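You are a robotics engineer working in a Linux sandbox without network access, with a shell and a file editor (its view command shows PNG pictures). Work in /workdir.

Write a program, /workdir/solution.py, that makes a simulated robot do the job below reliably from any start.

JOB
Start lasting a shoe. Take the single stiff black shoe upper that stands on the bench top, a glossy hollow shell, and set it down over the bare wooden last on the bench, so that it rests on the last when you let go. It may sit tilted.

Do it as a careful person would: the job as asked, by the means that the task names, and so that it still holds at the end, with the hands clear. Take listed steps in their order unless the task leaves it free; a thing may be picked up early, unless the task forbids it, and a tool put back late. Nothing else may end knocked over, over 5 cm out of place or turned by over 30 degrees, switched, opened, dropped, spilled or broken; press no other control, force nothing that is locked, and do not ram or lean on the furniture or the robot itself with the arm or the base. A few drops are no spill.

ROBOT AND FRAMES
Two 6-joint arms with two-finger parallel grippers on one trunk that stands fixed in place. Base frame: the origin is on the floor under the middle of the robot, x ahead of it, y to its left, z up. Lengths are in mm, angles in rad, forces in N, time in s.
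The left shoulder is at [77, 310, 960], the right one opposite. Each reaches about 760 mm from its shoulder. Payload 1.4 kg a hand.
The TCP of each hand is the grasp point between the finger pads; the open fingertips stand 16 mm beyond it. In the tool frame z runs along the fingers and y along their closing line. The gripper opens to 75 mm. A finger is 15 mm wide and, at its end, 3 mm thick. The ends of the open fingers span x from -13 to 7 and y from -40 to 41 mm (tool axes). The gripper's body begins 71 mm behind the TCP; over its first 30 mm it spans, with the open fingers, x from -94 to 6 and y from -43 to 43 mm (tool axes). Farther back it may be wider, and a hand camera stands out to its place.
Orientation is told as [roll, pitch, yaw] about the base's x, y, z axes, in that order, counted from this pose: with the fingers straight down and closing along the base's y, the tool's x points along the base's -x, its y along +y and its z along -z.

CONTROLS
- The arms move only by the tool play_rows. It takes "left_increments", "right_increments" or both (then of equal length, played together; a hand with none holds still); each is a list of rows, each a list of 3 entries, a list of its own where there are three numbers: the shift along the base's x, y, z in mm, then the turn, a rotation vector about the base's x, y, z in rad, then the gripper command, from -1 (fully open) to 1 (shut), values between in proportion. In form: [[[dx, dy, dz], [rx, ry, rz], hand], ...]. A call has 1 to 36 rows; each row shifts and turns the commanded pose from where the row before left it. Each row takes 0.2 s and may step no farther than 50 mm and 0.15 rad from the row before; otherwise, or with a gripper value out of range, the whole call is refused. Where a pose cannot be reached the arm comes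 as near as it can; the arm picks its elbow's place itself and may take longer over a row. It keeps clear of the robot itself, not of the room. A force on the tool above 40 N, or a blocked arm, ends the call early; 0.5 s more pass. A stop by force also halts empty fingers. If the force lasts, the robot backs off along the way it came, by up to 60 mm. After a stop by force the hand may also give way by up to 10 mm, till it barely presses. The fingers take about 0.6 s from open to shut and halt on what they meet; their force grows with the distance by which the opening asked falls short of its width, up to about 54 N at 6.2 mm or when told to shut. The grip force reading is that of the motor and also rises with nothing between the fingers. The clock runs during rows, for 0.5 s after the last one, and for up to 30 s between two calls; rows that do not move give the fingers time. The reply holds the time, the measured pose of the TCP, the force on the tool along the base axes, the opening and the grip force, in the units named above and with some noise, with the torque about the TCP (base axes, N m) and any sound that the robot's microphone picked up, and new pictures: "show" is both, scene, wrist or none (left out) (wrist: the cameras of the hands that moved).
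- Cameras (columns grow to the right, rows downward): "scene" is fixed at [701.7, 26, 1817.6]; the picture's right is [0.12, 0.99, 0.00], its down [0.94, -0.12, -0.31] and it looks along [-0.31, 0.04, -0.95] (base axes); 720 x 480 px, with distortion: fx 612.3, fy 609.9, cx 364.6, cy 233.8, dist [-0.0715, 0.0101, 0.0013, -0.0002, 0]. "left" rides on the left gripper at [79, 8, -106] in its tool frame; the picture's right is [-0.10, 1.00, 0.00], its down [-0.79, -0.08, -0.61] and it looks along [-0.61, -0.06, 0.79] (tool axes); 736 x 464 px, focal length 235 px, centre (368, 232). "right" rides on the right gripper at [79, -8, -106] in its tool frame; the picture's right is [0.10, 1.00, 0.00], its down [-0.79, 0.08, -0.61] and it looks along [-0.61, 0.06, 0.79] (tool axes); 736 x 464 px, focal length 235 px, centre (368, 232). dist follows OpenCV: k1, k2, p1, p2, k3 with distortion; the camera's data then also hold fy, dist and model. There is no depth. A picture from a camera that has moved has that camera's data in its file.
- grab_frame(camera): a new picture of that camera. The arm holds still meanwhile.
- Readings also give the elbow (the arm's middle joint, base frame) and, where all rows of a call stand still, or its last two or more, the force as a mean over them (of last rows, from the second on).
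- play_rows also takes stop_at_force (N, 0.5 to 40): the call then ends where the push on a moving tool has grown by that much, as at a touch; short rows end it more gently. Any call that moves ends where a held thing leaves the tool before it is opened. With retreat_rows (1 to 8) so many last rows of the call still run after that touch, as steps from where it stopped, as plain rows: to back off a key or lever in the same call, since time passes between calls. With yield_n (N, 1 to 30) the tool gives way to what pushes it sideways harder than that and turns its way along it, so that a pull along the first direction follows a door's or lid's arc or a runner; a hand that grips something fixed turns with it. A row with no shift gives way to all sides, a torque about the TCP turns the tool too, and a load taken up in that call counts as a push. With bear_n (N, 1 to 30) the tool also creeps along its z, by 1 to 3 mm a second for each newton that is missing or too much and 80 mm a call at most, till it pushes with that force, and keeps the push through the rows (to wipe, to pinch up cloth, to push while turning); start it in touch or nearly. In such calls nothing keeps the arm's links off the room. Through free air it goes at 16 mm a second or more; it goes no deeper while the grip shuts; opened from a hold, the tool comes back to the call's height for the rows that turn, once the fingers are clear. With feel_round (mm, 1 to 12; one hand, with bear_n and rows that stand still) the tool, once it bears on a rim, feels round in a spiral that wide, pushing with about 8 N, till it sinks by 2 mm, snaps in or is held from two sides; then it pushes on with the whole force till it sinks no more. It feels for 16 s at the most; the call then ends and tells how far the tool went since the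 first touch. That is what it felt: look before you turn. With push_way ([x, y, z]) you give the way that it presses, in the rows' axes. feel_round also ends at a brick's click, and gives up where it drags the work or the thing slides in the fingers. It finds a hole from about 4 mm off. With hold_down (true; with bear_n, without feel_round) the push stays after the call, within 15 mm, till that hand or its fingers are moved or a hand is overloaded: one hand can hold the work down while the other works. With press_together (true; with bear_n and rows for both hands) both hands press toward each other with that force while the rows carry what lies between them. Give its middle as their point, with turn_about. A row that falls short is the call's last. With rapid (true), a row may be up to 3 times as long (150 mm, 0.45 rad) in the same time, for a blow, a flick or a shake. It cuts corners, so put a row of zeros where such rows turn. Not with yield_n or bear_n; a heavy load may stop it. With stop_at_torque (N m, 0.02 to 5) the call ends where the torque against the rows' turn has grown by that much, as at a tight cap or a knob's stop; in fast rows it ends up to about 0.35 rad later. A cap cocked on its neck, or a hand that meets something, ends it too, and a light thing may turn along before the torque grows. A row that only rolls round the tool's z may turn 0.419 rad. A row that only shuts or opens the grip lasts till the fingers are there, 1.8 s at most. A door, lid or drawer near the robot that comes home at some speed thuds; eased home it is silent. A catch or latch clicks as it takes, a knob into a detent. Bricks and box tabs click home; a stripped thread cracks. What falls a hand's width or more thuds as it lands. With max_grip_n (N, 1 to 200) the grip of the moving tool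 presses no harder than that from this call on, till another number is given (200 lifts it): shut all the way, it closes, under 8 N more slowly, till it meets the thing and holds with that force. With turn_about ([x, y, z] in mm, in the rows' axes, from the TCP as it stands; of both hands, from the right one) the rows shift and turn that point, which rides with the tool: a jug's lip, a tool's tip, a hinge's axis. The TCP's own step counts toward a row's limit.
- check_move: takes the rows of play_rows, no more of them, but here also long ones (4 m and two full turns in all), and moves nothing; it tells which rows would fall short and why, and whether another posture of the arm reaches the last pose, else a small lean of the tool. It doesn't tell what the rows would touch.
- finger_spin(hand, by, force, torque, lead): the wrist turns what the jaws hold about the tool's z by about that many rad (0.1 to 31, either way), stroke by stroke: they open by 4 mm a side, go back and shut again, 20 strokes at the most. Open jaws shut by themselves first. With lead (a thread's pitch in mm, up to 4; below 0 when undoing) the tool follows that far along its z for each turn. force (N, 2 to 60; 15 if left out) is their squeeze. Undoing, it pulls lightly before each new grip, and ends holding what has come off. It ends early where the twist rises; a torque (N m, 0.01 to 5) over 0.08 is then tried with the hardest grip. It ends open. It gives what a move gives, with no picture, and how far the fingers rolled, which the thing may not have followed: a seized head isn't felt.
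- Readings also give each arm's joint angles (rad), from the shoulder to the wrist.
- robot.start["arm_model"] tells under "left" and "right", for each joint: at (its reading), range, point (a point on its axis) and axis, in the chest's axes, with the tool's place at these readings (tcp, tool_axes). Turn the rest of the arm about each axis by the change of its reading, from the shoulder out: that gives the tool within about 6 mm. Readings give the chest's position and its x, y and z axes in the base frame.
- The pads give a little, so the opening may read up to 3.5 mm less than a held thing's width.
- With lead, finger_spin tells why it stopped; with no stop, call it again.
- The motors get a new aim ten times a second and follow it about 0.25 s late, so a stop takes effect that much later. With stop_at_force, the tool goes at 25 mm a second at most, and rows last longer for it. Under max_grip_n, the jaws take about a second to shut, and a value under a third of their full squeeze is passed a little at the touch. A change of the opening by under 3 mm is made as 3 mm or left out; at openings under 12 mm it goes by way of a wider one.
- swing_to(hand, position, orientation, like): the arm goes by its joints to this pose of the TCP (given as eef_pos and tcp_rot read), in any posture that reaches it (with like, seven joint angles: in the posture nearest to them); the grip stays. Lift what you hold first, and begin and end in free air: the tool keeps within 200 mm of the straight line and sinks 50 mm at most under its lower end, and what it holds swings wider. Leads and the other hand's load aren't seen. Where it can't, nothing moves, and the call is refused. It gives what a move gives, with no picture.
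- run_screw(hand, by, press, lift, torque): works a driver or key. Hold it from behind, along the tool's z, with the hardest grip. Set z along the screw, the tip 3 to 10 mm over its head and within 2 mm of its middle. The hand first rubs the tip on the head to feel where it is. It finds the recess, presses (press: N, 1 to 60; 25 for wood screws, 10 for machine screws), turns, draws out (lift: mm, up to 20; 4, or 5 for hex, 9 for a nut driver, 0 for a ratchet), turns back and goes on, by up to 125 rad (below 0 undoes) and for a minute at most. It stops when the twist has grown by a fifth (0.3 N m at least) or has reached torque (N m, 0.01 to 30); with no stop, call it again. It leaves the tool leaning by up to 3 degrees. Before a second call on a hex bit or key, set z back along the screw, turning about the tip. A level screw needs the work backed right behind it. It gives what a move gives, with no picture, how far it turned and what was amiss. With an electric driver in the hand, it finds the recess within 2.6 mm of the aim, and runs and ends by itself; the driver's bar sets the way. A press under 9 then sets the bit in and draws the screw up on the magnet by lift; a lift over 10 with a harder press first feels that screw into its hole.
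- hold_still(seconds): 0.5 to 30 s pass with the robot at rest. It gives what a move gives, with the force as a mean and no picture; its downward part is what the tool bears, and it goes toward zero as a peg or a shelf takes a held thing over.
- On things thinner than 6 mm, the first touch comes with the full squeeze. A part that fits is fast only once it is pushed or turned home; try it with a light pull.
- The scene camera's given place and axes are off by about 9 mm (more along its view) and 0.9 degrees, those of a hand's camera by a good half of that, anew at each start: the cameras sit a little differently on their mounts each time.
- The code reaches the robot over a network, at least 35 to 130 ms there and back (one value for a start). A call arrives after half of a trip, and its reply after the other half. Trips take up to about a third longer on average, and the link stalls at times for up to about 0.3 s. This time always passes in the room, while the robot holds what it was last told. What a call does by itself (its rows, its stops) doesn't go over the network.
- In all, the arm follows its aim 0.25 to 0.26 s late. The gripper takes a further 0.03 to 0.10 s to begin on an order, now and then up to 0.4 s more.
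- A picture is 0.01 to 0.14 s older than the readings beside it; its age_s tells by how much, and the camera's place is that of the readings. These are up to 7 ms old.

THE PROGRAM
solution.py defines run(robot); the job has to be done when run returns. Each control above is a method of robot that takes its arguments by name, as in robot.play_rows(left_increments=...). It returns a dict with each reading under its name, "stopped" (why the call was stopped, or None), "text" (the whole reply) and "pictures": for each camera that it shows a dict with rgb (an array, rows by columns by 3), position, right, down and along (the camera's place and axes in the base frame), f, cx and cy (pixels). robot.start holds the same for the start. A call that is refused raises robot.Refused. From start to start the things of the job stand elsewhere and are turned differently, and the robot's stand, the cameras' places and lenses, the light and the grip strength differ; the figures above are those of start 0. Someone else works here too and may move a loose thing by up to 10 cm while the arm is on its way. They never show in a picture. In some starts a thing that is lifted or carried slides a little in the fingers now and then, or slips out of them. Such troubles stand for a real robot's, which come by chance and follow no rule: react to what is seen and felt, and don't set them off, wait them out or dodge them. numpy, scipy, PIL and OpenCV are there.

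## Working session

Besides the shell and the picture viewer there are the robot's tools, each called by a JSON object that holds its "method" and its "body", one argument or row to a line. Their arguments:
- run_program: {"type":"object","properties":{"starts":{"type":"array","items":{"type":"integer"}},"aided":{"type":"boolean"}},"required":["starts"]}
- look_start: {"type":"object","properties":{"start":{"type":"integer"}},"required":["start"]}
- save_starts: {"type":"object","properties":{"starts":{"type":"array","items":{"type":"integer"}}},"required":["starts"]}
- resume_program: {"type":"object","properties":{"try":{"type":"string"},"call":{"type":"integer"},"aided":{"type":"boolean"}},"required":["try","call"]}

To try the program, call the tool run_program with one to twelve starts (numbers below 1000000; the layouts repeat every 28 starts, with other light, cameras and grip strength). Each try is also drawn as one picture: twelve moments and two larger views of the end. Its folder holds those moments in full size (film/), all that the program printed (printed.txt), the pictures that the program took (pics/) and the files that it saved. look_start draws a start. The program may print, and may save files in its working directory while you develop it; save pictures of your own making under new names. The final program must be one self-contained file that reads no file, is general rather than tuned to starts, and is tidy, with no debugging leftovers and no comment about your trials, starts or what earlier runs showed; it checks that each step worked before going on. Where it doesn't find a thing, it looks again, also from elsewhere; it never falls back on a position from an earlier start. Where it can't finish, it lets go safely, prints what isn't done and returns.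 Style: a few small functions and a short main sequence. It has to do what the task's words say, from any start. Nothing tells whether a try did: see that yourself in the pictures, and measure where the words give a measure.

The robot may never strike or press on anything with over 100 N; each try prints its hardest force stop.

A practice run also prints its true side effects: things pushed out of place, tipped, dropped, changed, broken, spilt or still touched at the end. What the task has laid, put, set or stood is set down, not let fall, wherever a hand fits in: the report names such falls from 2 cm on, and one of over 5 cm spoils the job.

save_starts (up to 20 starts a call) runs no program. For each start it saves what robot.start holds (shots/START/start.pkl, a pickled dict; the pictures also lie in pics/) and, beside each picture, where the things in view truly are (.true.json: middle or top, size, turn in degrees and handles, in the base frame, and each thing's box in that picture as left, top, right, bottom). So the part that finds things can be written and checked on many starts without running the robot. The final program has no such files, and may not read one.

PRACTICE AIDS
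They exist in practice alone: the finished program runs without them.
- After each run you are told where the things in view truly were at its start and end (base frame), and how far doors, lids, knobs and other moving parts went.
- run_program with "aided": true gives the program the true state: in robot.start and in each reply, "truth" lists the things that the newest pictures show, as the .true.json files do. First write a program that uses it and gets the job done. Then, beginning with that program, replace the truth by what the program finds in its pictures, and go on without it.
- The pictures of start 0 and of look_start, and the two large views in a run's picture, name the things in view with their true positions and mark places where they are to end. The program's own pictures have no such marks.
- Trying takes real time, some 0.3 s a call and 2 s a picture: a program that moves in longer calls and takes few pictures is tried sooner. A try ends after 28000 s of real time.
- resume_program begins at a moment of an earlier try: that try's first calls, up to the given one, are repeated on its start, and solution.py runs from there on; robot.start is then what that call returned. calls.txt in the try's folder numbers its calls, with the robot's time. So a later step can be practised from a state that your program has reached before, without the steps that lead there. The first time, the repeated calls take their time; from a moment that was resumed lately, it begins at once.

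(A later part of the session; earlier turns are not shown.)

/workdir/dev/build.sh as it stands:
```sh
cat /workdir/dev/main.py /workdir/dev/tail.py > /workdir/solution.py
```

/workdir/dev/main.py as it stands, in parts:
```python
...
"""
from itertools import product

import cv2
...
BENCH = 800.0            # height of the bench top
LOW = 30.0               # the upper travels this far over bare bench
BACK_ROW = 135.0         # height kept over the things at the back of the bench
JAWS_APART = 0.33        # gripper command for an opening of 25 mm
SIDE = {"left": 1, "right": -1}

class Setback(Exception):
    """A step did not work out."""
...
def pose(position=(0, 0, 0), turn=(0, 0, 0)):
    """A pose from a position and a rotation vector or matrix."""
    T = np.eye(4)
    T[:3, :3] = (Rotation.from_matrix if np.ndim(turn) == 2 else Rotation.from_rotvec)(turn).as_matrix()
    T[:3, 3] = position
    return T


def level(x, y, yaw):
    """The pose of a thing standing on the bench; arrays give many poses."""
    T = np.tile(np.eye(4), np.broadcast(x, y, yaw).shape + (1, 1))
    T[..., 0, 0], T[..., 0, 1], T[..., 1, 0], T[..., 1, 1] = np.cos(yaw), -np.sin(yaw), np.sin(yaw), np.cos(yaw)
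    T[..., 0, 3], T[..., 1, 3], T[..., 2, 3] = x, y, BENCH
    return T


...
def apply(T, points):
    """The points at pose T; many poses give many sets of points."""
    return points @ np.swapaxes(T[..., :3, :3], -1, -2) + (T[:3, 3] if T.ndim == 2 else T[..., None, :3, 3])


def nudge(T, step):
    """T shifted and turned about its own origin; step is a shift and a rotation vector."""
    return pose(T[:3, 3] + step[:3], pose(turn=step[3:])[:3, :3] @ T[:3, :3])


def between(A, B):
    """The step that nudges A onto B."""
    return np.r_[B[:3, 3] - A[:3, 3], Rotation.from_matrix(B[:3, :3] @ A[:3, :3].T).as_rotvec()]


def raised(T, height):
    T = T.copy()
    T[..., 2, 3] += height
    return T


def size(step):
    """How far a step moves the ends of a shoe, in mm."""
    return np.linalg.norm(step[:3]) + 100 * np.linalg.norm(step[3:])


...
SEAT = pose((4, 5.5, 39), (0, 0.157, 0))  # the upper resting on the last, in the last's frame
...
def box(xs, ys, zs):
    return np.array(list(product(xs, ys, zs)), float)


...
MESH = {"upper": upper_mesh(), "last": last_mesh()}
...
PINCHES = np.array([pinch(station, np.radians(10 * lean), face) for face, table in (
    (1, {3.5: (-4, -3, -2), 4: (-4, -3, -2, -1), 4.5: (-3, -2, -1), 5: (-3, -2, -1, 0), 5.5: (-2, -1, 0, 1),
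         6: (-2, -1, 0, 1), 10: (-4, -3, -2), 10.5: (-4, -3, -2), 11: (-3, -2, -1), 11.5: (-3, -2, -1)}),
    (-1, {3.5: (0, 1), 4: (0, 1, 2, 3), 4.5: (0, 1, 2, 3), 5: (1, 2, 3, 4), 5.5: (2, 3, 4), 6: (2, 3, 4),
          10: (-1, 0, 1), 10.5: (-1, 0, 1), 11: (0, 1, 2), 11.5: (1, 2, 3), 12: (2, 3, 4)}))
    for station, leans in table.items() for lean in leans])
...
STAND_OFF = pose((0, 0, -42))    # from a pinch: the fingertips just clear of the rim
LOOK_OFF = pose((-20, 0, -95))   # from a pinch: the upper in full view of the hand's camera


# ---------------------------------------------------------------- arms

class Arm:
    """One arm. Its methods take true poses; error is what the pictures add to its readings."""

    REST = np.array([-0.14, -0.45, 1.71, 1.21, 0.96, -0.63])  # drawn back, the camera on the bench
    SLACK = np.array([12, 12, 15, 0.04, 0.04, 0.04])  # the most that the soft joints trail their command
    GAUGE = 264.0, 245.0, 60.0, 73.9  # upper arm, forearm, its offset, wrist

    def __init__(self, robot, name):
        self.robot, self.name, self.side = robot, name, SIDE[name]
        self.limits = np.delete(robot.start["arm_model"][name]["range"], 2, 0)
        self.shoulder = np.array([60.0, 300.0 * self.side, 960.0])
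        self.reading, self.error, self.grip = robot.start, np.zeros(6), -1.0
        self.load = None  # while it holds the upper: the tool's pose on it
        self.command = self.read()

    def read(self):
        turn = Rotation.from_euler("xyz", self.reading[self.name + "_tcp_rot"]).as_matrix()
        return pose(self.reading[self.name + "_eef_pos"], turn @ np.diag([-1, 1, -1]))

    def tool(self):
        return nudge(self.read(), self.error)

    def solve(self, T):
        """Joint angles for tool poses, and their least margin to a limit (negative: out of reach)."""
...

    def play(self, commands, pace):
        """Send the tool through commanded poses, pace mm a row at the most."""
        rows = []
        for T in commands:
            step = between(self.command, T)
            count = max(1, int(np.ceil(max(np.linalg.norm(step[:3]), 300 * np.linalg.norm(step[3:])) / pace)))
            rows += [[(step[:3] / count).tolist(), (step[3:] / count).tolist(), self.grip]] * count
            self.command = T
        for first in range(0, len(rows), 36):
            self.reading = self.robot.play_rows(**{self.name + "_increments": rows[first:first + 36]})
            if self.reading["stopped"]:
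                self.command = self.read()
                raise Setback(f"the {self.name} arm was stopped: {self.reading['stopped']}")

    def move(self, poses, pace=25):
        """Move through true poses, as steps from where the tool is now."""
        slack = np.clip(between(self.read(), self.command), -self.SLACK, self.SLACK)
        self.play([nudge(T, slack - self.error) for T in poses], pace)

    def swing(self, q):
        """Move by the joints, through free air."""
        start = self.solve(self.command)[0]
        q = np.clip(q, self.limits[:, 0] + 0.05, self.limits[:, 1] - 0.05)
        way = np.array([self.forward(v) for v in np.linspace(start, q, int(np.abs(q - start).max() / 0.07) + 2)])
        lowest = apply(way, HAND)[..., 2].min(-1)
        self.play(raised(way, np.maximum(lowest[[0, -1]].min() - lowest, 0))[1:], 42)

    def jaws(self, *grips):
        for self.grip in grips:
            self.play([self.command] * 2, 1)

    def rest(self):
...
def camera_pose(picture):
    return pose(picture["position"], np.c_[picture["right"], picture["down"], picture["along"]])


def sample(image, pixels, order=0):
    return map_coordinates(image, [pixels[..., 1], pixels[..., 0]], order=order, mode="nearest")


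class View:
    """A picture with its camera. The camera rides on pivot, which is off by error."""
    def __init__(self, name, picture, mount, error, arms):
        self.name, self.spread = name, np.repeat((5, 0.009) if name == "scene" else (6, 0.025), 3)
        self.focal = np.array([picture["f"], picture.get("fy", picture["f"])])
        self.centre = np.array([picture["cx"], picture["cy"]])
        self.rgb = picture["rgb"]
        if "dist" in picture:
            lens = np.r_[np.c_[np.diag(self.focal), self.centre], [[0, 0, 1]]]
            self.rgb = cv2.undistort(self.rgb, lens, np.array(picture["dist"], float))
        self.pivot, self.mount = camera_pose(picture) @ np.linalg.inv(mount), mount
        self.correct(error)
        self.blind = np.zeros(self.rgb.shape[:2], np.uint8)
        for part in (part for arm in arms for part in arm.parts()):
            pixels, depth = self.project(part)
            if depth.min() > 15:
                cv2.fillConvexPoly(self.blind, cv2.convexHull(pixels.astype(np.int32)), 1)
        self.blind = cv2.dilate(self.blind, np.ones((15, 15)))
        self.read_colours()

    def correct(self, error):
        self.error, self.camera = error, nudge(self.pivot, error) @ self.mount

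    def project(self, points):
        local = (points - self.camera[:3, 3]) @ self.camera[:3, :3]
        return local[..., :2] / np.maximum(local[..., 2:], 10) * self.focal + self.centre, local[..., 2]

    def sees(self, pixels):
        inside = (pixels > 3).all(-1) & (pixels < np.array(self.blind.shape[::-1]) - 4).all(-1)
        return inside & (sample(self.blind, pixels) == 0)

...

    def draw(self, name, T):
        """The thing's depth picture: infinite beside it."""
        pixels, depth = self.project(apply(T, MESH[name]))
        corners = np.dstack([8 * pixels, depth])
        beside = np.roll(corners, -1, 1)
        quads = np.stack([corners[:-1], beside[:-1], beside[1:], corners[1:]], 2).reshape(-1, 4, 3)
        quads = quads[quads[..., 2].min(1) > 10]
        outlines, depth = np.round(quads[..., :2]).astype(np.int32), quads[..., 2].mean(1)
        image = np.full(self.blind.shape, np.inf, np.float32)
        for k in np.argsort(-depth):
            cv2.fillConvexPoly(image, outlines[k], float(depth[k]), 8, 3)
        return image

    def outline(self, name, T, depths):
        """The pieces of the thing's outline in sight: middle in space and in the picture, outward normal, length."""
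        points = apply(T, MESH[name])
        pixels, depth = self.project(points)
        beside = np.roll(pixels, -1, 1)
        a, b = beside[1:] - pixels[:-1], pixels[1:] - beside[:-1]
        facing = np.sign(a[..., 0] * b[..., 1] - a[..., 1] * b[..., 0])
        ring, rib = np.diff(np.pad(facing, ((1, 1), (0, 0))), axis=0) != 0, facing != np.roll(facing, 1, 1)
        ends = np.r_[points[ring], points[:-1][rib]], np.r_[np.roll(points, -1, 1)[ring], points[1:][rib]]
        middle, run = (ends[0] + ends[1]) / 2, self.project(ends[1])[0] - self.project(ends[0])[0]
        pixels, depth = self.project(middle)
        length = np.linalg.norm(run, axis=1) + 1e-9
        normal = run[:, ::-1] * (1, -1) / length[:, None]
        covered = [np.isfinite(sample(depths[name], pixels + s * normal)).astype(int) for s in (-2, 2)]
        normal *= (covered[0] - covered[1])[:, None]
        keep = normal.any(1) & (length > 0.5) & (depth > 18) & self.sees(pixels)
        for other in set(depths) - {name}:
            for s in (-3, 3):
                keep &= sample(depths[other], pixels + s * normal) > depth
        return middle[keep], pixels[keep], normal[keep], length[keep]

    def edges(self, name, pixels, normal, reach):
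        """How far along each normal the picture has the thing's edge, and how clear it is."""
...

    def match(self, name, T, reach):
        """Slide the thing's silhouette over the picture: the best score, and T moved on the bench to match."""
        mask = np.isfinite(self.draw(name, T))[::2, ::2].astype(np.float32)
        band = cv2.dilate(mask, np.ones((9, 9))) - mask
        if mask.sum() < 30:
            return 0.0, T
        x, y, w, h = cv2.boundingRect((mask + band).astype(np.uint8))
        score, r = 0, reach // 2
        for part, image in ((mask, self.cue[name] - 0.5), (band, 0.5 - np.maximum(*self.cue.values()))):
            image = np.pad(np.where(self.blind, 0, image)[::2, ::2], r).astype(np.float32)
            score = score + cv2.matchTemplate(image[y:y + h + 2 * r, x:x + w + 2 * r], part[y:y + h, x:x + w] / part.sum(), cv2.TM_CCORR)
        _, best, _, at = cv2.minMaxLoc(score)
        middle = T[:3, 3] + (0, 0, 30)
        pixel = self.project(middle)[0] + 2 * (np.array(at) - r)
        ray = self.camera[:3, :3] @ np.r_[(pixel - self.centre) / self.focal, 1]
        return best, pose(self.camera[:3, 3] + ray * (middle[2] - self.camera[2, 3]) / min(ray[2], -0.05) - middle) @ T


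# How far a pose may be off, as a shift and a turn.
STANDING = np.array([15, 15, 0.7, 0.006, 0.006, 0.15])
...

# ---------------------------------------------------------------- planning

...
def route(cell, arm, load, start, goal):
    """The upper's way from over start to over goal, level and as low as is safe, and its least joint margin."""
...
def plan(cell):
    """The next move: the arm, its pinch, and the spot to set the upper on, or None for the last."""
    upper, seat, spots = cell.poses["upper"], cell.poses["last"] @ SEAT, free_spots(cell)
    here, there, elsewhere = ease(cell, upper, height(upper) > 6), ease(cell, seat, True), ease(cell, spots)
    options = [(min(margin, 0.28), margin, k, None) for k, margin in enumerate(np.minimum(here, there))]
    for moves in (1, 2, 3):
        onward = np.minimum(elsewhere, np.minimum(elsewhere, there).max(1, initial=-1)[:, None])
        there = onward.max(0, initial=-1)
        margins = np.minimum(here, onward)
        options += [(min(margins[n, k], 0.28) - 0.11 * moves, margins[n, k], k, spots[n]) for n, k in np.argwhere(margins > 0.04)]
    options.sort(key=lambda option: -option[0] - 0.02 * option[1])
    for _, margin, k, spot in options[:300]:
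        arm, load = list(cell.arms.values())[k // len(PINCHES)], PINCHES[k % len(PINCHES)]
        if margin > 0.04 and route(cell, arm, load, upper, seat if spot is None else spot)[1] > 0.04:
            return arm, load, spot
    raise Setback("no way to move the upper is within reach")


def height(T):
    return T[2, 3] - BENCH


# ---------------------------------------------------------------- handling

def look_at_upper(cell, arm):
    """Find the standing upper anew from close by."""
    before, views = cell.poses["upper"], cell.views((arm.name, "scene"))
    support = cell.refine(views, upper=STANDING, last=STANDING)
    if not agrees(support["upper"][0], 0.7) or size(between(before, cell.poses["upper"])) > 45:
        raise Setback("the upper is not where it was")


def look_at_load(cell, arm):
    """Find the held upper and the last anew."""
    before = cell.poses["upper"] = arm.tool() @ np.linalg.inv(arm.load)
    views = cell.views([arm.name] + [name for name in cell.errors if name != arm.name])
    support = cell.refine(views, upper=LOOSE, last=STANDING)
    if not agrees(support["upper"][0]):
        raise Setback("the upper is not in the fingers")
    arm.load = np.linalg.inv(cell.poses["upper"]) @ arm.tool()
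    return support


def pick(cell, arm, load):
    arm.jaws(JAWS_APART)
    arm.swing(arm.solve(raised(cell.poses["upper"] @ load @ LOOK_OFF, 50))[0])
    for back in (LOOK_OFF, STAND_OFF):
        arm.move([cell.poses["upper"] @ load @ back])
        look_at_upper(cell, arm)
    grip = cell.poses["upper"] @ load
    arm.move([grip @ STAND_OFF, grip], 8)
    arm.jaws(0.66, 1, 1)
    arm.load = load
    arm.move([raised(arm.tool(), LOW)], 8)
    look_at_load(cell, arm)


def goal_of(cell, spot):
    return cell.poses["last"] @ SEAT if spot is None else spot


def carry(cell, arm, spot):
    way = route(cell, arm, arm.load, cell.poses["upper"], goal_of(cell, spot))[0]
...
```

View /workdir/dev/a.png

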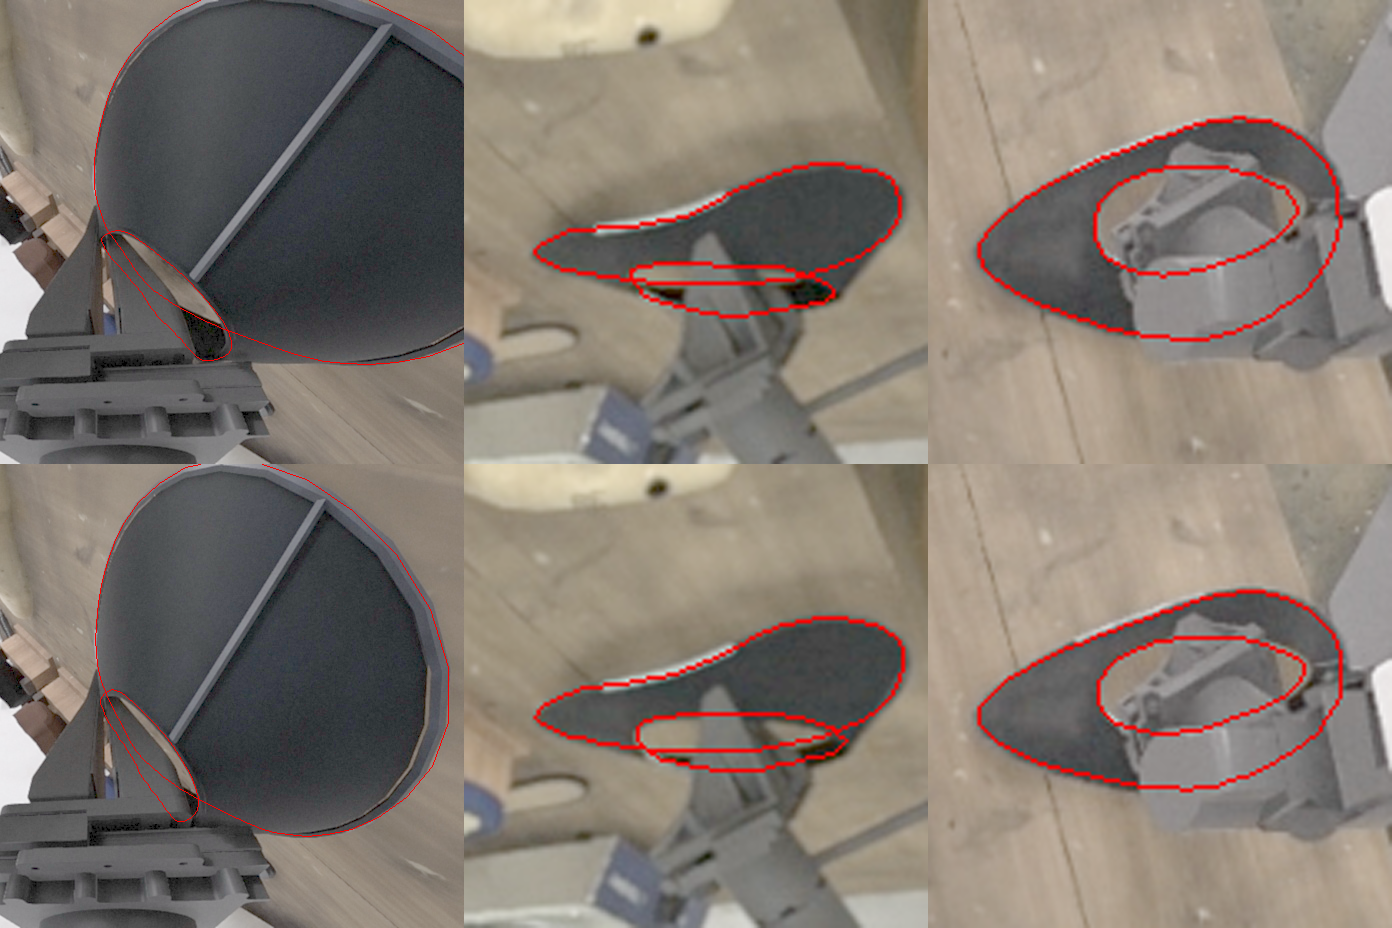

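```bash
cd /workdir/dev; cp main.py main_v1.py; python3 - <<'E'
s=open('main.py').read()
head=s[:s.index('    def draw(self, name, T):')]
head=head.replace("from itertools import product\n","from dataclasses import dataclass, replace\nfrom itertools import product\n")
head=head.replace('''LOOK_OFF = pose((-20, 0, -95))   # from a pinch: the upper in full view of the hand's camera
''','''LOOK_OFF = pose((-20, 0, -95))   # from a pinch: the upper in full view of the hand's camera


@dataclass(frozen=True)
class Thing:
    """The upper or the last. Pinched at grip, the upper flattens along the closing line by the share give."""

    name: str
    pose: np.ndarray
    grip: np.ndarray = None
    give: float = 0.0

    def surface(self):
        points = apply(self.pose, MESH[self.name])
        return points + self.give * self.flattening(points)

    def flattening(self, points):
        if self.grip is None:
            return 0 * points
        _, across, _, origin = (self.pose @ self.grip)[:3].T
        return ((origin - points) @ across)[..., None] * across
''')
head=head.replace('''    def play(self, commands, pace):''','''    def play(self, commands, pace, **options):''')
head=head.replace('''rows[first:first + 36]})''','''rows[first:first + 36]}, **options)''')
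head=head.replace('''    def jaws(self, *grips):
        for self.grip in grips:
            self.play([self.command] * 2, 1)
''','''    def jaws(self, grip, force=GRIP_FORCE):
        self.grip = grip
        self.play([self.command] * 3, 1, max_grip_n=force)

    def holds(self):
        return self.grip == 1 and self.reading[self.name + "_grip_width"] > 0.6
''')
head=head.replace('''SIDE = {''','''GRIP_FORCE = 20          # N
SIDE = {''')
rest='''    def draw(self, thing):
        """The thing's depth picture: infinite beside it."""
        pixels, depth = self.project(thing.surface())
        corners = np.dstack([8 * pixels, depth])
        beside = np.roll(corners, -1, 1)
        quads = np.stack([corners[:-1], beside[:-1], beside[1:], corners[1:]], 2).reshape(-1, 4, 3)
        quads = quads[quads[..., 2].min(1) > 10]
        outlines, depth = np.round(quads[..., :2]).astype(np.int32), quads[..., 2].mean(1)
        image = np.full(self.blind.shape, np.inf, np.float32)
        for k in np.argsort(-depth):
            cv2.fillConvexPoly(image, outlines[k], float(depth[k]), 8, 3)
        return image

'''
rest+=s[s.index('    def outline(self'):s.index('# How far a pose may be off')]
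rest=rest.replace("def outline(self, name, T, depths):","def outline(self, thing, depths):").replace("        points = apply(T, MESH[name])\n","        name, points = thing.name, thing.surface()\n")
rest=rest.replace('''    def match(self, name, T, reach):
        """Slide the thing's silhouette over the picture: the best score, and T moved on the bench to match."""
        mask = np.isfinite(self.draw(name, T))[::2, ::2].astype(np.float32)''','''    def match(self, thing, reach):
        """Slide the thing's silhouette over the picture: the best score, and the thing moved on the bench to match."""
        mask = np.isfinite(self.draw(thing))[::2, ::2].astype(np.float32)''').replace("            return 0.0, T\n","            return 0.0, thing\n").replace("(mask, self.cue[name] - 0.5)","(mask, self.cue[thing.name] - 0.5)").replace("middle = T[:3, 3] + (0, 0, 30)","middle = thing.pose[:3, 3] + (0, 0, 30)")
rest=rest.replace('''        return best, pose(self.camera[:3, 3] + ray * (middle[2] - self.camera[2, 3]) / min(ray[2], -0.05) - middle) @ T
''','''        shift = self.camera[:3, 3] + ray * (middle[2] - self.camera[2, 3]) / min(ray[2], -0.05) - middle
        return best, replace(thing, pose=pose(shift * (1, 1, 0)) @ thing.pose)
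''')
rest+='''# How far a thing may be off: its shift, turn and give.
STANDING = np.array([15, 15, 0.7, 0.006, 0.006, 0.15, 0.1])
LOOSE = np.array([12, 12, 12, 0.1, 0.1, 0.1, 0.1])


def fit(views, things, spreads, reaches=(20, 20, 14, 10, 7, 5, 4, 4)):
    """Fit the things, and the cameras' errors, to the edges in the views.

    Returns the things, the errors and, by thing and view, the mm of outline that match and that are in sight.
    """
    guesses, split = things, 7 * len(things)
    prior = 1 / np.concatenate(list(spreads) + [view.spread for view in views]) ** 2
    total, support = np.zeros(len(prior)), np.zeros((len(things), len(views), 2))
    errors = first = np.array([view.error for view in views])
    for reach in reaches:
        matrix, vector = np.diag(prior), -prior * total
        for v, view in enumerate(views):
            view = view.corrected(errors[v])
            depths = {thing.name: view.draw(thing) for thing in things}
            for n, thing in enumerate(things):
                points, pixels, normal, length = view.outline(thing, depths)
                per_mm = view.focal[0] / view.project(points)[1]
                grain = np.maximum(0.8 * per_mm, 1)  # pixels to a step of the search: close edges are sought farther
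                off, clear = view.edges(thing.name, pixels, normal * grain[:, None], reach)
                slope, noise = view.slope(points, normal / grain[:, None]), np.hypot(1, per_mm) / grain
                weight = np.clip(clear / 0.3, 0, 1) ** 2 * length / grain / 20 / noise**2 / (1 + (off / (0.3 * reach)) ** 2)
                rows = np.zeros((len(points), len(prior)))
                rows[:, 7 * n:7 * n + 7] = np.c_[slope, np.cross(points - thing.pose[:3, 3], slope),
                                                 (slope * thing.flattening(points)).sum(1) / (1 - thing.give)]
                rows[:, split + 6 * v:split + 6 * v + 6] = -np.c_[slope, np.cross(points - view.pivot[:3, 3], slope)]
                matrix, vector = matrix + rows.T @ (rows * weight[:, None]), vector + rows.T @ (weight * off)
                support[n, v] = (length / per_mm)[(np.abs(off) < 1.8 * noise) & (clear > 0.15)].sum(), (length / per_mm).sum()
        total += np.linalg.solve(matrix, vector)
        things = [replace(thing, pose=nudge(thing.pose, step[:6]), give=np.clip(thing.give + step[6], 0, 0.6))
                  for thing, step in zip(guesses, total[:split].reshape(-1, 7))]
        errors = first + total[split:].reshape(-1, 6)
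    return things, errors, support


def agrees(support, share, least):
    matched, in_sight = support.sum(0)
    return matched >= max(least, share * in_sight)


def search(views, name):
    """Seek a thing standing anywhere on the bench, in one view after the other; None if it is in none."""
    for view in views:
        xs, pitch = ((520,), 180) if view.name == "scene" else (range(400, 700, 70), 70)
        reach = 2 * int(0.36 * pitch * view.focal[0] / (view.camera[2, 3] - BENCH))
        guesses = level(*box(xs, range(-450, 451, pitch), np.arange(24) * np.pi / 12).T)
        tried, best = [], (0, None)
        for _, thing in sorted((view.match(Thing(name, T), reach) for T in guesses), key=lambda match: -match[0]):
            if len(tried) < 6 and all(size(between(thing.pose, T)) > 60 for T in tried):
                tried.append(thing.pose)
                (thing,), (error,), (support,) = fit([view], [thing], [STANDING], (10, 7, 5, 4, 4))
                score = view.corrected(error).match(thing, 2)[0] + support[0, 0] / (support[0, 1] + 100)
                if agrees(support, 0.68, 250) and score > best[0]:
                    best = score, thing
        if best[1]:
            return best[1]


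# ---------------------------------------------------------------- what is known

class Cell:
    """The arms, the cameras and what they have shown of the bench."""

    def __init__(self, robot):
        self.robot, self.arms = robot, {name: Arm(robot, name) for name in SIDE}
        self.mounts = {"scene": np.eye(4)} | {name: np.linalg.inv(arm.read()) @ camera_pose(robot.start["pictures"][name])
                                              for name, arm in self.arms.items()}
        self.errors = {"scene": np.zeros(6)} | {name: arm.error for name, arm in self.arms.items()}
        self.upper = self.last = None

    def views(self):
        return [View(name, self.robot.grab_frame(camera=name)["pictures"][name], self.mounts[name],
                     error.copy(), self.arms.values()) for name, error in self.errors.items()]

    def follow(self, views, upper, spread):
        """Fit the upper from this guess, and the last, which is sought anew if it has been moved."""
        things, errors, support = fit(views, [upper, self.last], [spread, STANDING])
        if not agrees(support[1], 0.6, 0):
            things, errors, support = fit(views, [upper, search(views, "last") or self.last], [spread, STANDING])
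        for thing, seen, least in zip(things, support, (300, 0)):
            if not agrees(seen, 0.6 if least else 0.45, least):
                raise Setback(f"the {thing.name} is not where it was expected")
        self.upper, self.last = things
        for name, error in zip(self.errors, errors):
            self.errors[name][:] = error

    def survey(self):
        """Find both things and the free strip of the bench, with the arms out of the way."""
        for arm in self.arms.values():
            arm.rest()
        for error in self.errors.values():
            error[:] = 0
        views = self.views()
        upper, self.last = search(views, "upper") or self.upper, search(views[:1], "last") or self.last or search(views, "last")
        if not upper or not self.last:
            raise Setback("the upper or the last was not found")
        near = np.linalg.norm((upper.pose - self.last.pose)[:2, 3]) < 120
        self.follow(views, Thing("upper", raised(upper.pose, 30 * near)), LOOSE if near else STANDING)
        self.map_bench(views[0].corrected(self.errors["scene"]))

    def map_bench(self, view):
        """Mark where the bench is free, and the near and far edge of the free strip."""
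        covered = np.isfinite(view.draw(self.upper)) | np.isfinite(view.draw(self.last))
        self.overview, self.free = view, view.bare | cv2.dilate(covered.astype(np.uint8), np.ones((21, 21)))
        xs = np.arange(250, 900, 5)
        pixels = view.project(box(xs, range(-330, 331, 5), (BENCH,)).reshape(len(xs), -1, 3))[0]
        seen = view.sees(pixels)
        taken = xs[(sample(self.free, pixels) & seen).sum(1) <= 0.85 * seen.sum(1)]
        middle = (self.upper.pose[0, 3] + self.last.pose[0, 3]) / 2
        self.near, self.far = taken[taken < middle].max(initial=xs[0]), taken[taken > middle].min(initial=xs[-1])

    def headroom(self, points, over_last=True):
        """How far each set of points is above the height that is safe over the last and the back row."""
        safe = BACK_ROW - 4 * np.maximum(self.far - 10 - points[..., 0], 0)
        if over_last:
            x, y, _ = np.moveaxis(apply(np.linalg.inv(self.last.pose), points), -1, 0)
            gap = np.hypot(np.maximum(np.abs(x) - 80, 0), y) - 45
            safe = np.maximum(safe, 98 - 3 * np.maximum(gap - 28, 0))
        return (points[..., 2] - BENCH - np.maximum(safe, 0)).min(-1)


'''
plan=s[s.index('# ---------------------------------------------------------------- planning'):s.index('# ---------------------------------------------------------------- handling')]
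plan=plan.replace('cell.poses["upper"]','cell.upper.pose').replace('cell.poses["last"]','cell.last.pose')
rest+=plan+'''# ---------------------------------------------------------------- handling

def look_at_load(cell, arm):
    """Find the held upper and the last anew."""
    if not arm.holds():
        raise Setback("the upper is not between the fingers")
    grip = pose(cell.upper.grip[:3, 3], arm.load[:3, :3])
    cell.follow(cell.views(), replace(cell.upper, pose=arm.tool() @ np.linalg.inv(arm.load), grip=grip), LOOSE)
    arm.load = np.linalg.inv(cell.upper.pose) @ arm.tool()


def pick(cell, arm, load):
    arm.jaws(JAWS_APART)
    arm.swing(arm.solve(raised(cell.upper.pose @ load @ LOOK_OFF, 50))[0])
    for back in (LOOK_OFF, STAND_OFF):
        arm.move([cell.upper.pose @ load @ back])
        cell.follow(cell.views(), cell.upper, LOOSE if height(cell.upper.pose) > 6 else STANDING)
    arm.move([cell.upper.pose @ load @ STAND_OFF, cell.upper.pose @ load], 8)
    arm.jaws(1)
    arm.load, cell.upper = load, replace(cell.upper, grip=load, give=0.33)
    arm.move([raised(arm.tool(), LOW + 5)], 8)
    look_at_load(cell, arm)


def goal_of(cell, spot):
    return cell.last.pose @ SEAT if spot is None else spot


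def carry(cell, arm, spot):
    way = route(cell, arm, arm.load, cell.upper.pose, goal_of(cell, spot))[0]
    arm.move(way @ arm.load, 18)
    look_at_load(cell, arm)


def set_down(cell, arm, spot):
    for above in (45, 18, 6, 0)[spot is not None:]:
        arm.move([raised(goal_of(cell, spot), above) @ arm.load], 6)
        look_at_load(cell, arm)
    arm.jaws(1, 4)
    look_at_load(cell, arm)
    let_go(cell, arm)


def let_go(cell, arm):
    arm.jaws(JAWS_APART)
    cell.upper = Thing("upper", cell.upper.pose)
    cell.follow(cell.views(), cell.upper, LOOSE)
    arm.load = None
    arm.move([arm.tool() @ STAND_OFF], 8)
    arm.move([arm.tool() @ STAND_OFF, raised(arm.tool() @ STAND_OFF, 60)])


def run(robot):
    cell = Cell(robot)
    for _ in range(4):
        cell.survey()
        if height(cell.upper.pose) > 6:
            return
        arm, load, spot = plan(cell)
        pick(cell, arm, load)
        carry(cell, arm, spot)
        set_down(cell, arm, spot)
'''
s=head+rest
s=s.replace('''        self.correct(error)
        self.blind''','''        self.error, self.camera = error, nudge(self.pivot, error) @ mount
        self.blind''')
s=s.replace('''    def correct(self, error):
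        self.error, self.camera = error, nudge(self.pivot, error) @ self.mount
''','''    def corrected(self, error):
        view = copy(self)
        view.error, view.camera = error, nudge(self.pivot, error) @ self.mount
        return view
''').replace("from dataclasses","from copy import copy\nfrom dataclasses")
open('main.py','w').write(s)
E
cat > tail.py <<'E'


# ======== practice logging
import sys, pickle, traceback
_N=[0]; _TRUTH={}; _LOG=[]; _CELL=[]
def _fmt(T):
    e=np.degrees(Rotation.from_matrix(T[:3,:3]).as_euler('xyz'))
    return '(%.0f %.0f %.0f|%.0f %.0f %.0f)'%(*T[:3,3],*e)
def _overlay(view,things):
    im=(255*(view.rgb/255.)**0.7).astype(np.uint8)
    depths={t.name:view.draw(t) for t in things}
    for t in things:
        for p in view.outline(t,depths)[1]: cv2.circle(im,tuple(int(v) for v in np.round(p)),1,(255,0,0) if t.name=='upper' else (0,255,0),-1)
    c,_=cv2.findContours(view.blind,cv2.RETR_LIST,cv2.CHAIN_APPROX_NONE); cv2.drawContours(im,c,-1,(0,128,255),1)
    out=np.zeros((480,736,3),np.uint8); h,w=min(480,im.shape[0]),min(736,im.shape[1]); out[:h,:w]=im[:h,:w]
    return out
_fit=fit
def fit(views,things,spreads,*a):
    out,errs,sup=_fit(views,things,spreads,*a)
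    if len(things)<2: return out,errs,sup
    _N[0]+=1; who='<'.join(sys._getframe(k).f_code.co_name for k in (2,3)); U,L=out
    rel=np.linalg.inv(L.pose)@U.pose; c=apply(np.linalg.inv(L.pose),(lambda p:p+U.give*U.flattening(p))(apply(U.pose,np.array([0,0,29.]))))
    s='#%d %s U%s g%.2f rel%s c%s d%.0f/%.0f '%(_N[0],who,_fmt(U.pose),U.give,_fmt(rel),np.round(c).astype(int).tolist(),*(size(between(a.pose,b.pose)) for a,b in zip(things,out)))
    s+=' | '.join(' '.join('%s%d/%d'%(v.name[0],*r) for v,r in zip(views,x)) for x in sup)
    for v,e in zip(views,errs):
        arm=_CELL[0].arms.get(v.name) if _CELL else None
        if arm and U.grip is not None and arm.grip==1: s+=' hold'+_fmt(np.linalg.inv(_CELL[1])@np.linalg.inv(U.pose)@nudge(v.pivot,e))
    if len(_TRUTH)==2:
        T=level(*_TRUTH['L']['centre'][:2],np.radians(_TRUTH['L']['yaw'])); c=apply(np.linalg.inv(T),np.array(_TRUTH['U']['centre'],float))
        s+='\n      TRUE c%s dyaw %.0f tilt %s last %s %s'%(np.round(c).astype(int).tolist(),(_TRUTH['U']['yaw']-_TRUTH['L']['yaw']+180)%360-180,_TRUTH['U']['tilt'],_TRUTH['L']['centre'],_TRUTH['L']['yaw'])
    print(s,file=_F)
    cv2.imwrite('o%02d.jpg'%_N[0],np.hstack([_overlay(v.corrected(e),out) for v,e in zip(views,errs)])[...,::-1])
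    _LOG.append(dict(n=_N[0],who=who,before=[vars(t) for t in things],after=[vars(t) for t in out],errs=errs,spreads=spreads,truth=dict(_TRUTH),
        views=[dict(name=v.name,png=cv2.imencode('.jpg',v.rgb,[1,97])[1],focal=v.focal,centre=v.centre,pivot=v.pivot,mount=v.mount,blind=np.packbits(v.blind),shape=v.blind.shape,error=v.error) for v in views]))
    return out,errs,sup
_plan=plan
def plan(cell):
    arm,load,spot=_plan(cell); _CELL[:]=cell,load
    s='PLAN %s %s %s near/far %s %s'%(arm.name,np.argmin(np.abs(PINCHES-load).sum((1,2))),None if spot is None else _fmt(spot),cell.near,cell.far)
    print(s); print(s,file=_F)
    return arm,load,spot
class _Spy:
    def __init__(s,r): s.r=r; s.start=r.start; s.Refused=r.Refused
    def __getattr__(s,n):
        def f(**k):
            out=getattr(s.r,n)(**k)
            t=out.get('truth'); t=t.get('things',[]) if isinstance(t,dict) else t
            for x in t or []:
                if 'stiffened' in x['name']: _TRUTH['U']=x
                if 'flat last' in x['name']: _TRUTH['L']=x
            if n=='play_rows':
                h='left' if 'left_increments' in k else 'right'
                who=[fr.name for fr in traceback.extract_stack()[-5:-2]]
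                if 'rest' not in who or out['stopped']: print('   .',out['time_s'],'<'.join(who[::-1]),h[0],len(k[h+'_increments']),out[h+'_eef_pos'],'F',out[h+'_force'],'w',out[h+'_grip_width'],out[h+'_grasp_force'],out['stopped'] or '',*[l for l in out['text'].split('\n') if 'ound' in l or 'short' in l or 'reach' in l],file=_F)
            return out
        return f
_run=run
def run(robot):
    global _F
    _F=open('log.txt','w')
    try: _run(_Spy(robot))
    except Exception: print(traceback.format_exc()[-500:]); traceback.print_exc(file=_F)
    pickle.dump(_LOG,open('fits.pkl','wb')); _F.close()
E
sh build.sh
```

```text
(no output)
```

{"method": "run_program", "body": {
  "starts": [17],
  "aided": true
}}

```text
start 17: the program ran to its end; ended at 52 s after 56 calls; force stops 0; side effects: none; picture: runs/012_start17/film.png
truly, at the start (base frame, mm): stiffened upper middle [465.0, 171.0, 829.0], turned -16.0 degrees; right-foot square-toed flat last middle [447.0, -105.0, 839.0], turned -22.0 degrees; lasting margin middle [671.0, -148.0, 900.0], its own corners [[740.0, -120.0, 887.0], [622.0, -119.0, 914.0], [622.0, -172.0, 914.0], [740.0, -188.0, 887.0]], 44% lying open; lasting margin middle [671.0, -2.0, 901.0], its own corners [[740.0, 37.0, 887.0], [622.0, 22.0, 915.0], [622.0, -31.0, 916.0], [740.0, -31.0, 887.0]], 49% lying open; bench stove knob middle [650.0, 558.0, 858.0], turned to 0.0 degrees (shut 0.0, open 150.0)
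truly, at the end (base frame, mm): stiffened upper middle [436.0, -100.0, 841.0], turned -30.0 degrees; right-foot square-toed flat last middle [447.0, -105.0, 839.0], turned -22.0 degrees
truly, parts that move: bench stove knob turns from 0 (shut) to 150 (open) degrees: 0 at the start, 0 to 0 on the way, 0 at the end; pincer handle turns from 0 (shut) to 42 (open) degrees: 10 at the start, 10 to 10 on the way, 10 at the end
PLAN left 68 None near/far 335 630
```

```bash
cd /workdir/runs; cat 012_start17/log.txt | cut -c1-250
```

```text
#1 follow<survey U(464 164 800|-0 -0 -17) g0.00 rel(-81 262 0|-0 -0 5) c[-81, 262, 29] d20/24 s937/970 l526/526 r850/937 | s506/601 l555/574 r475/498
      TRUE c[-87, 263, 29] dyaw 6 tilt 0 last [447.0, -105.0, 839.0] -22.0
PLAN left 68 None near/far 335 630
   . 12.9 jaws<pick<run l 3 [299.1, 258.3, 1130.2] F [0.4, 1.0, 1.0] w 24.1 0.1 
   . 16.5 swing<pick<run l 15 [417.6, 194.5, 955.9] F [-3.6, -0.6, 1.0] w 24.1 0.0 
   . 17.4 move<pick<run l 2 [414.6, 196.5, 908.2] F [0.3, -0.8, 3.5] w 24.1 0.0 
#2 follow<pick U(460 167 800|-0 -0 -17) g0.00 rel(-87 261 0|-1 -0 6) c[-87, 261, 29] d5/4 s584/606 l627/641 r809/898 | s517/601 l428/442 r461/488
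      TRUE c[-87, 263, 29] dyaw 6 tilt 0 last [447.0, -105.0, 839.0] -22.0
   . 19.0 move<pick<run l 3 [410.0, 160.3, 875.0] F [0.3, 1.7, 4.3] w 24.1 0.1 
#3 follow<pick U(461 165 800|-1 -0 -16) g0.00 rel(-88 260 0|-1 -0 7) c[-88, 260, 29] d3/2 s420/420 l507/510 r637/666 | s459/601 l465/465 r450/488
      TRUE c[-87, 263, 29] dyaw 6 tilt 0 last [447.0, -105.0, 839.0] -22.0
   . 21.3 move<pick<run l 7 [422.5, 128.0, 848.6] F [-4.5, 1.5, 2.7] w 24.1 0.1 
   . 24.1 jaws<pick<run l 3 [425.9, 126.5, 848.4] F [0.0, 0.5, 2.1] w 1.3 20.4 
   . 25.7 move<pick<run l 5 [421.6, 127.6, 874.4] F [-3.2, 0.4, -2.3] w 1.3 19.7 
#4 follow<look_at_load U(454 164 818|-1 -0 -13) g0.37 rel(-94 258 17|-2 -0 10) c[-91, 251, 58] d13/3 s212/251 l267/313 r452/557 | s524/601 l338/440 r473/502 hold(-2 -2 -8|-1 3 1)
      TRUE c[-89, 251, 62] dyaw 12 tilt 3 last [447.0, -105.0, 839.0] -22.0
   . 31.6 move<carry<run l 25 [409.4, -138.0, 961.3] F [-1.7, 3.1, -0.9] w 1.3 20.0 
#5 follow<look_at_load U(449 -103 906|0 -3 -20) g0.34 rel(3 8 106|-0 -3 3) c[4, 0, 146] d7/3 s109/163 l281/306 r567/617 | s101/136 l0/19 r351/374 hold(-1 -1 -7|-0 6 1)
      TRUE c[7, 2, 144] dyaw 4 tilt 1 last [447.0, -105.0, 839.0] -22.0
   . 34.8 move<set_down<run l 11 [415.8, -146.1, 942.1] F [-1.9, 1.2, -0.3] w 1.1 17.9 
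#6 follow<look_at_load U(449 -108 884|1 9 -22) g0.31 rel(5 7 85|1 9 -0) c[13, -2, 123] d3/6 s55/109 l295/322 r608/608 | s67/86 l6/26 r259/259 hold(-1 -0 -9|0 6 1)
      TRUE c[14, -6, 121] dyaw 1 tilt 11 last [447.0, -105.0, 839.0] -22.0
   . 36.7 move<set_down<run l 5 [416.8, -146.6, 916.0] F [6.1, -3.9, 0.9] w 1.3 19.8 
#7 follow<look_at_load U(449 -108 855|-0 9 -22) g0.32 rel(5 7 56|-0 9 1) c[14, -1, 94] d4/1 s66/110 l278/307 r592/602 | s6/60 l98/131 r213/213 hold(-2 -1 -9|0 7 1)
      TRUE c[13, -6, 93] dyaw 2 tilt 11 last [447.0, -105.0, 839.0] -22.0
   . 38.0 move<set_down<run l 2 [415.6, -147.0, 908.2] F [-3.8, 2.0, 0.7] w 1.5 21.0 
#8 follow<look_at_load U(449 -108 848|-0 9 -22) g0.32 rel(4 4 48|-1 9 3) c[13, -4, 87] d2/7 s79/110 l271/303 r556/574 | s11/60 l118/153 r209/224 hold(-1 -3 -9|0 7 1)
      TRUE c[14, -6, 87] dyaw 2 tilt 11 last [447.0, -105.0, 839.0] -22.0
   . 39.5 move<set_down<run l 3 [412.4, -144.5, 894.3] F [-5.8, 3.9, -0.7] w 1.1 17.4 
#9 follow<look_at_load U(448 -108 837|0 9 -24) g0.33 rel(2 2 37|-0 9 0) c[10, -6, 76] d3/2 s51/92 l286/317 r507/529 | s47/60 l59/109 r158/190 hold(-2 -1 -9|0 7 1)
      TRUE c[12, -7, 74] dyaw -1 tilt 11 last [447.0, -105.0, 839.0] -22.0
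   . 41.0 jaws<set_down<run l 3 [412.0, -144.7, 893.7] F [-3.8, 2.5, 0.2] w 1.9 7.0 
#10 follow<look_at_load U(447 -109 837|-0 9 -24) g0.32 rel(2 2 37|-1 9 -0) c[10, -5, 75] d2/1 s63/92 l276/311 r514/541 | s23/63 l51/89 r142/185 hold(-3 -1 -9|-0 8 0)
      TRUE c[12, -7, 73] dyaw -1 tilt 11 last [447.0, -105.0, 839.0] -22.0
   . 42.7 jaws<let_go<set_down l 3 [412.1, -144.7, 893.8] F [-3.9, 2.2, 0.7] w 24.9 0.3 
#11 follow<let_go U(445 -106 831|13 5 -30) g0.00 rel(-3 6 31|12 5 -10) c[-2, -1, 60] d33/9 s57/57 l310/335 r367/367 | s58/58 l122/137 r30/41
      TRUE c[2, -1, 57] dyaw -8 tilt 17 last [447.0, -105.0, 839.0] -22.0
   . 44.8 move<let_go<set_down l 6 [411.1, -115.0, 913.8] F [4.4, -4.1, -1.1] w 24.9 0.2 
   . 46.3 move<let_go<set_down l 5 [406.1, -82.0, 999.4] F [2.5, -0.8, -1.1] w 24.9 0.1 
#12 follow<survey U(436 -107 811|7 -6 -32) g0.00 rel(-9 3 11|7 -6 -11) c[-13, 0, 39] d52/3 s763/763 l438/438 r404/404 | s255/255 l202/227 r156/208
      TRUE c[-12, 1, 41] dyaw -8 tilt 11 last [447.0, -105.0, 839.0] -22.0
```

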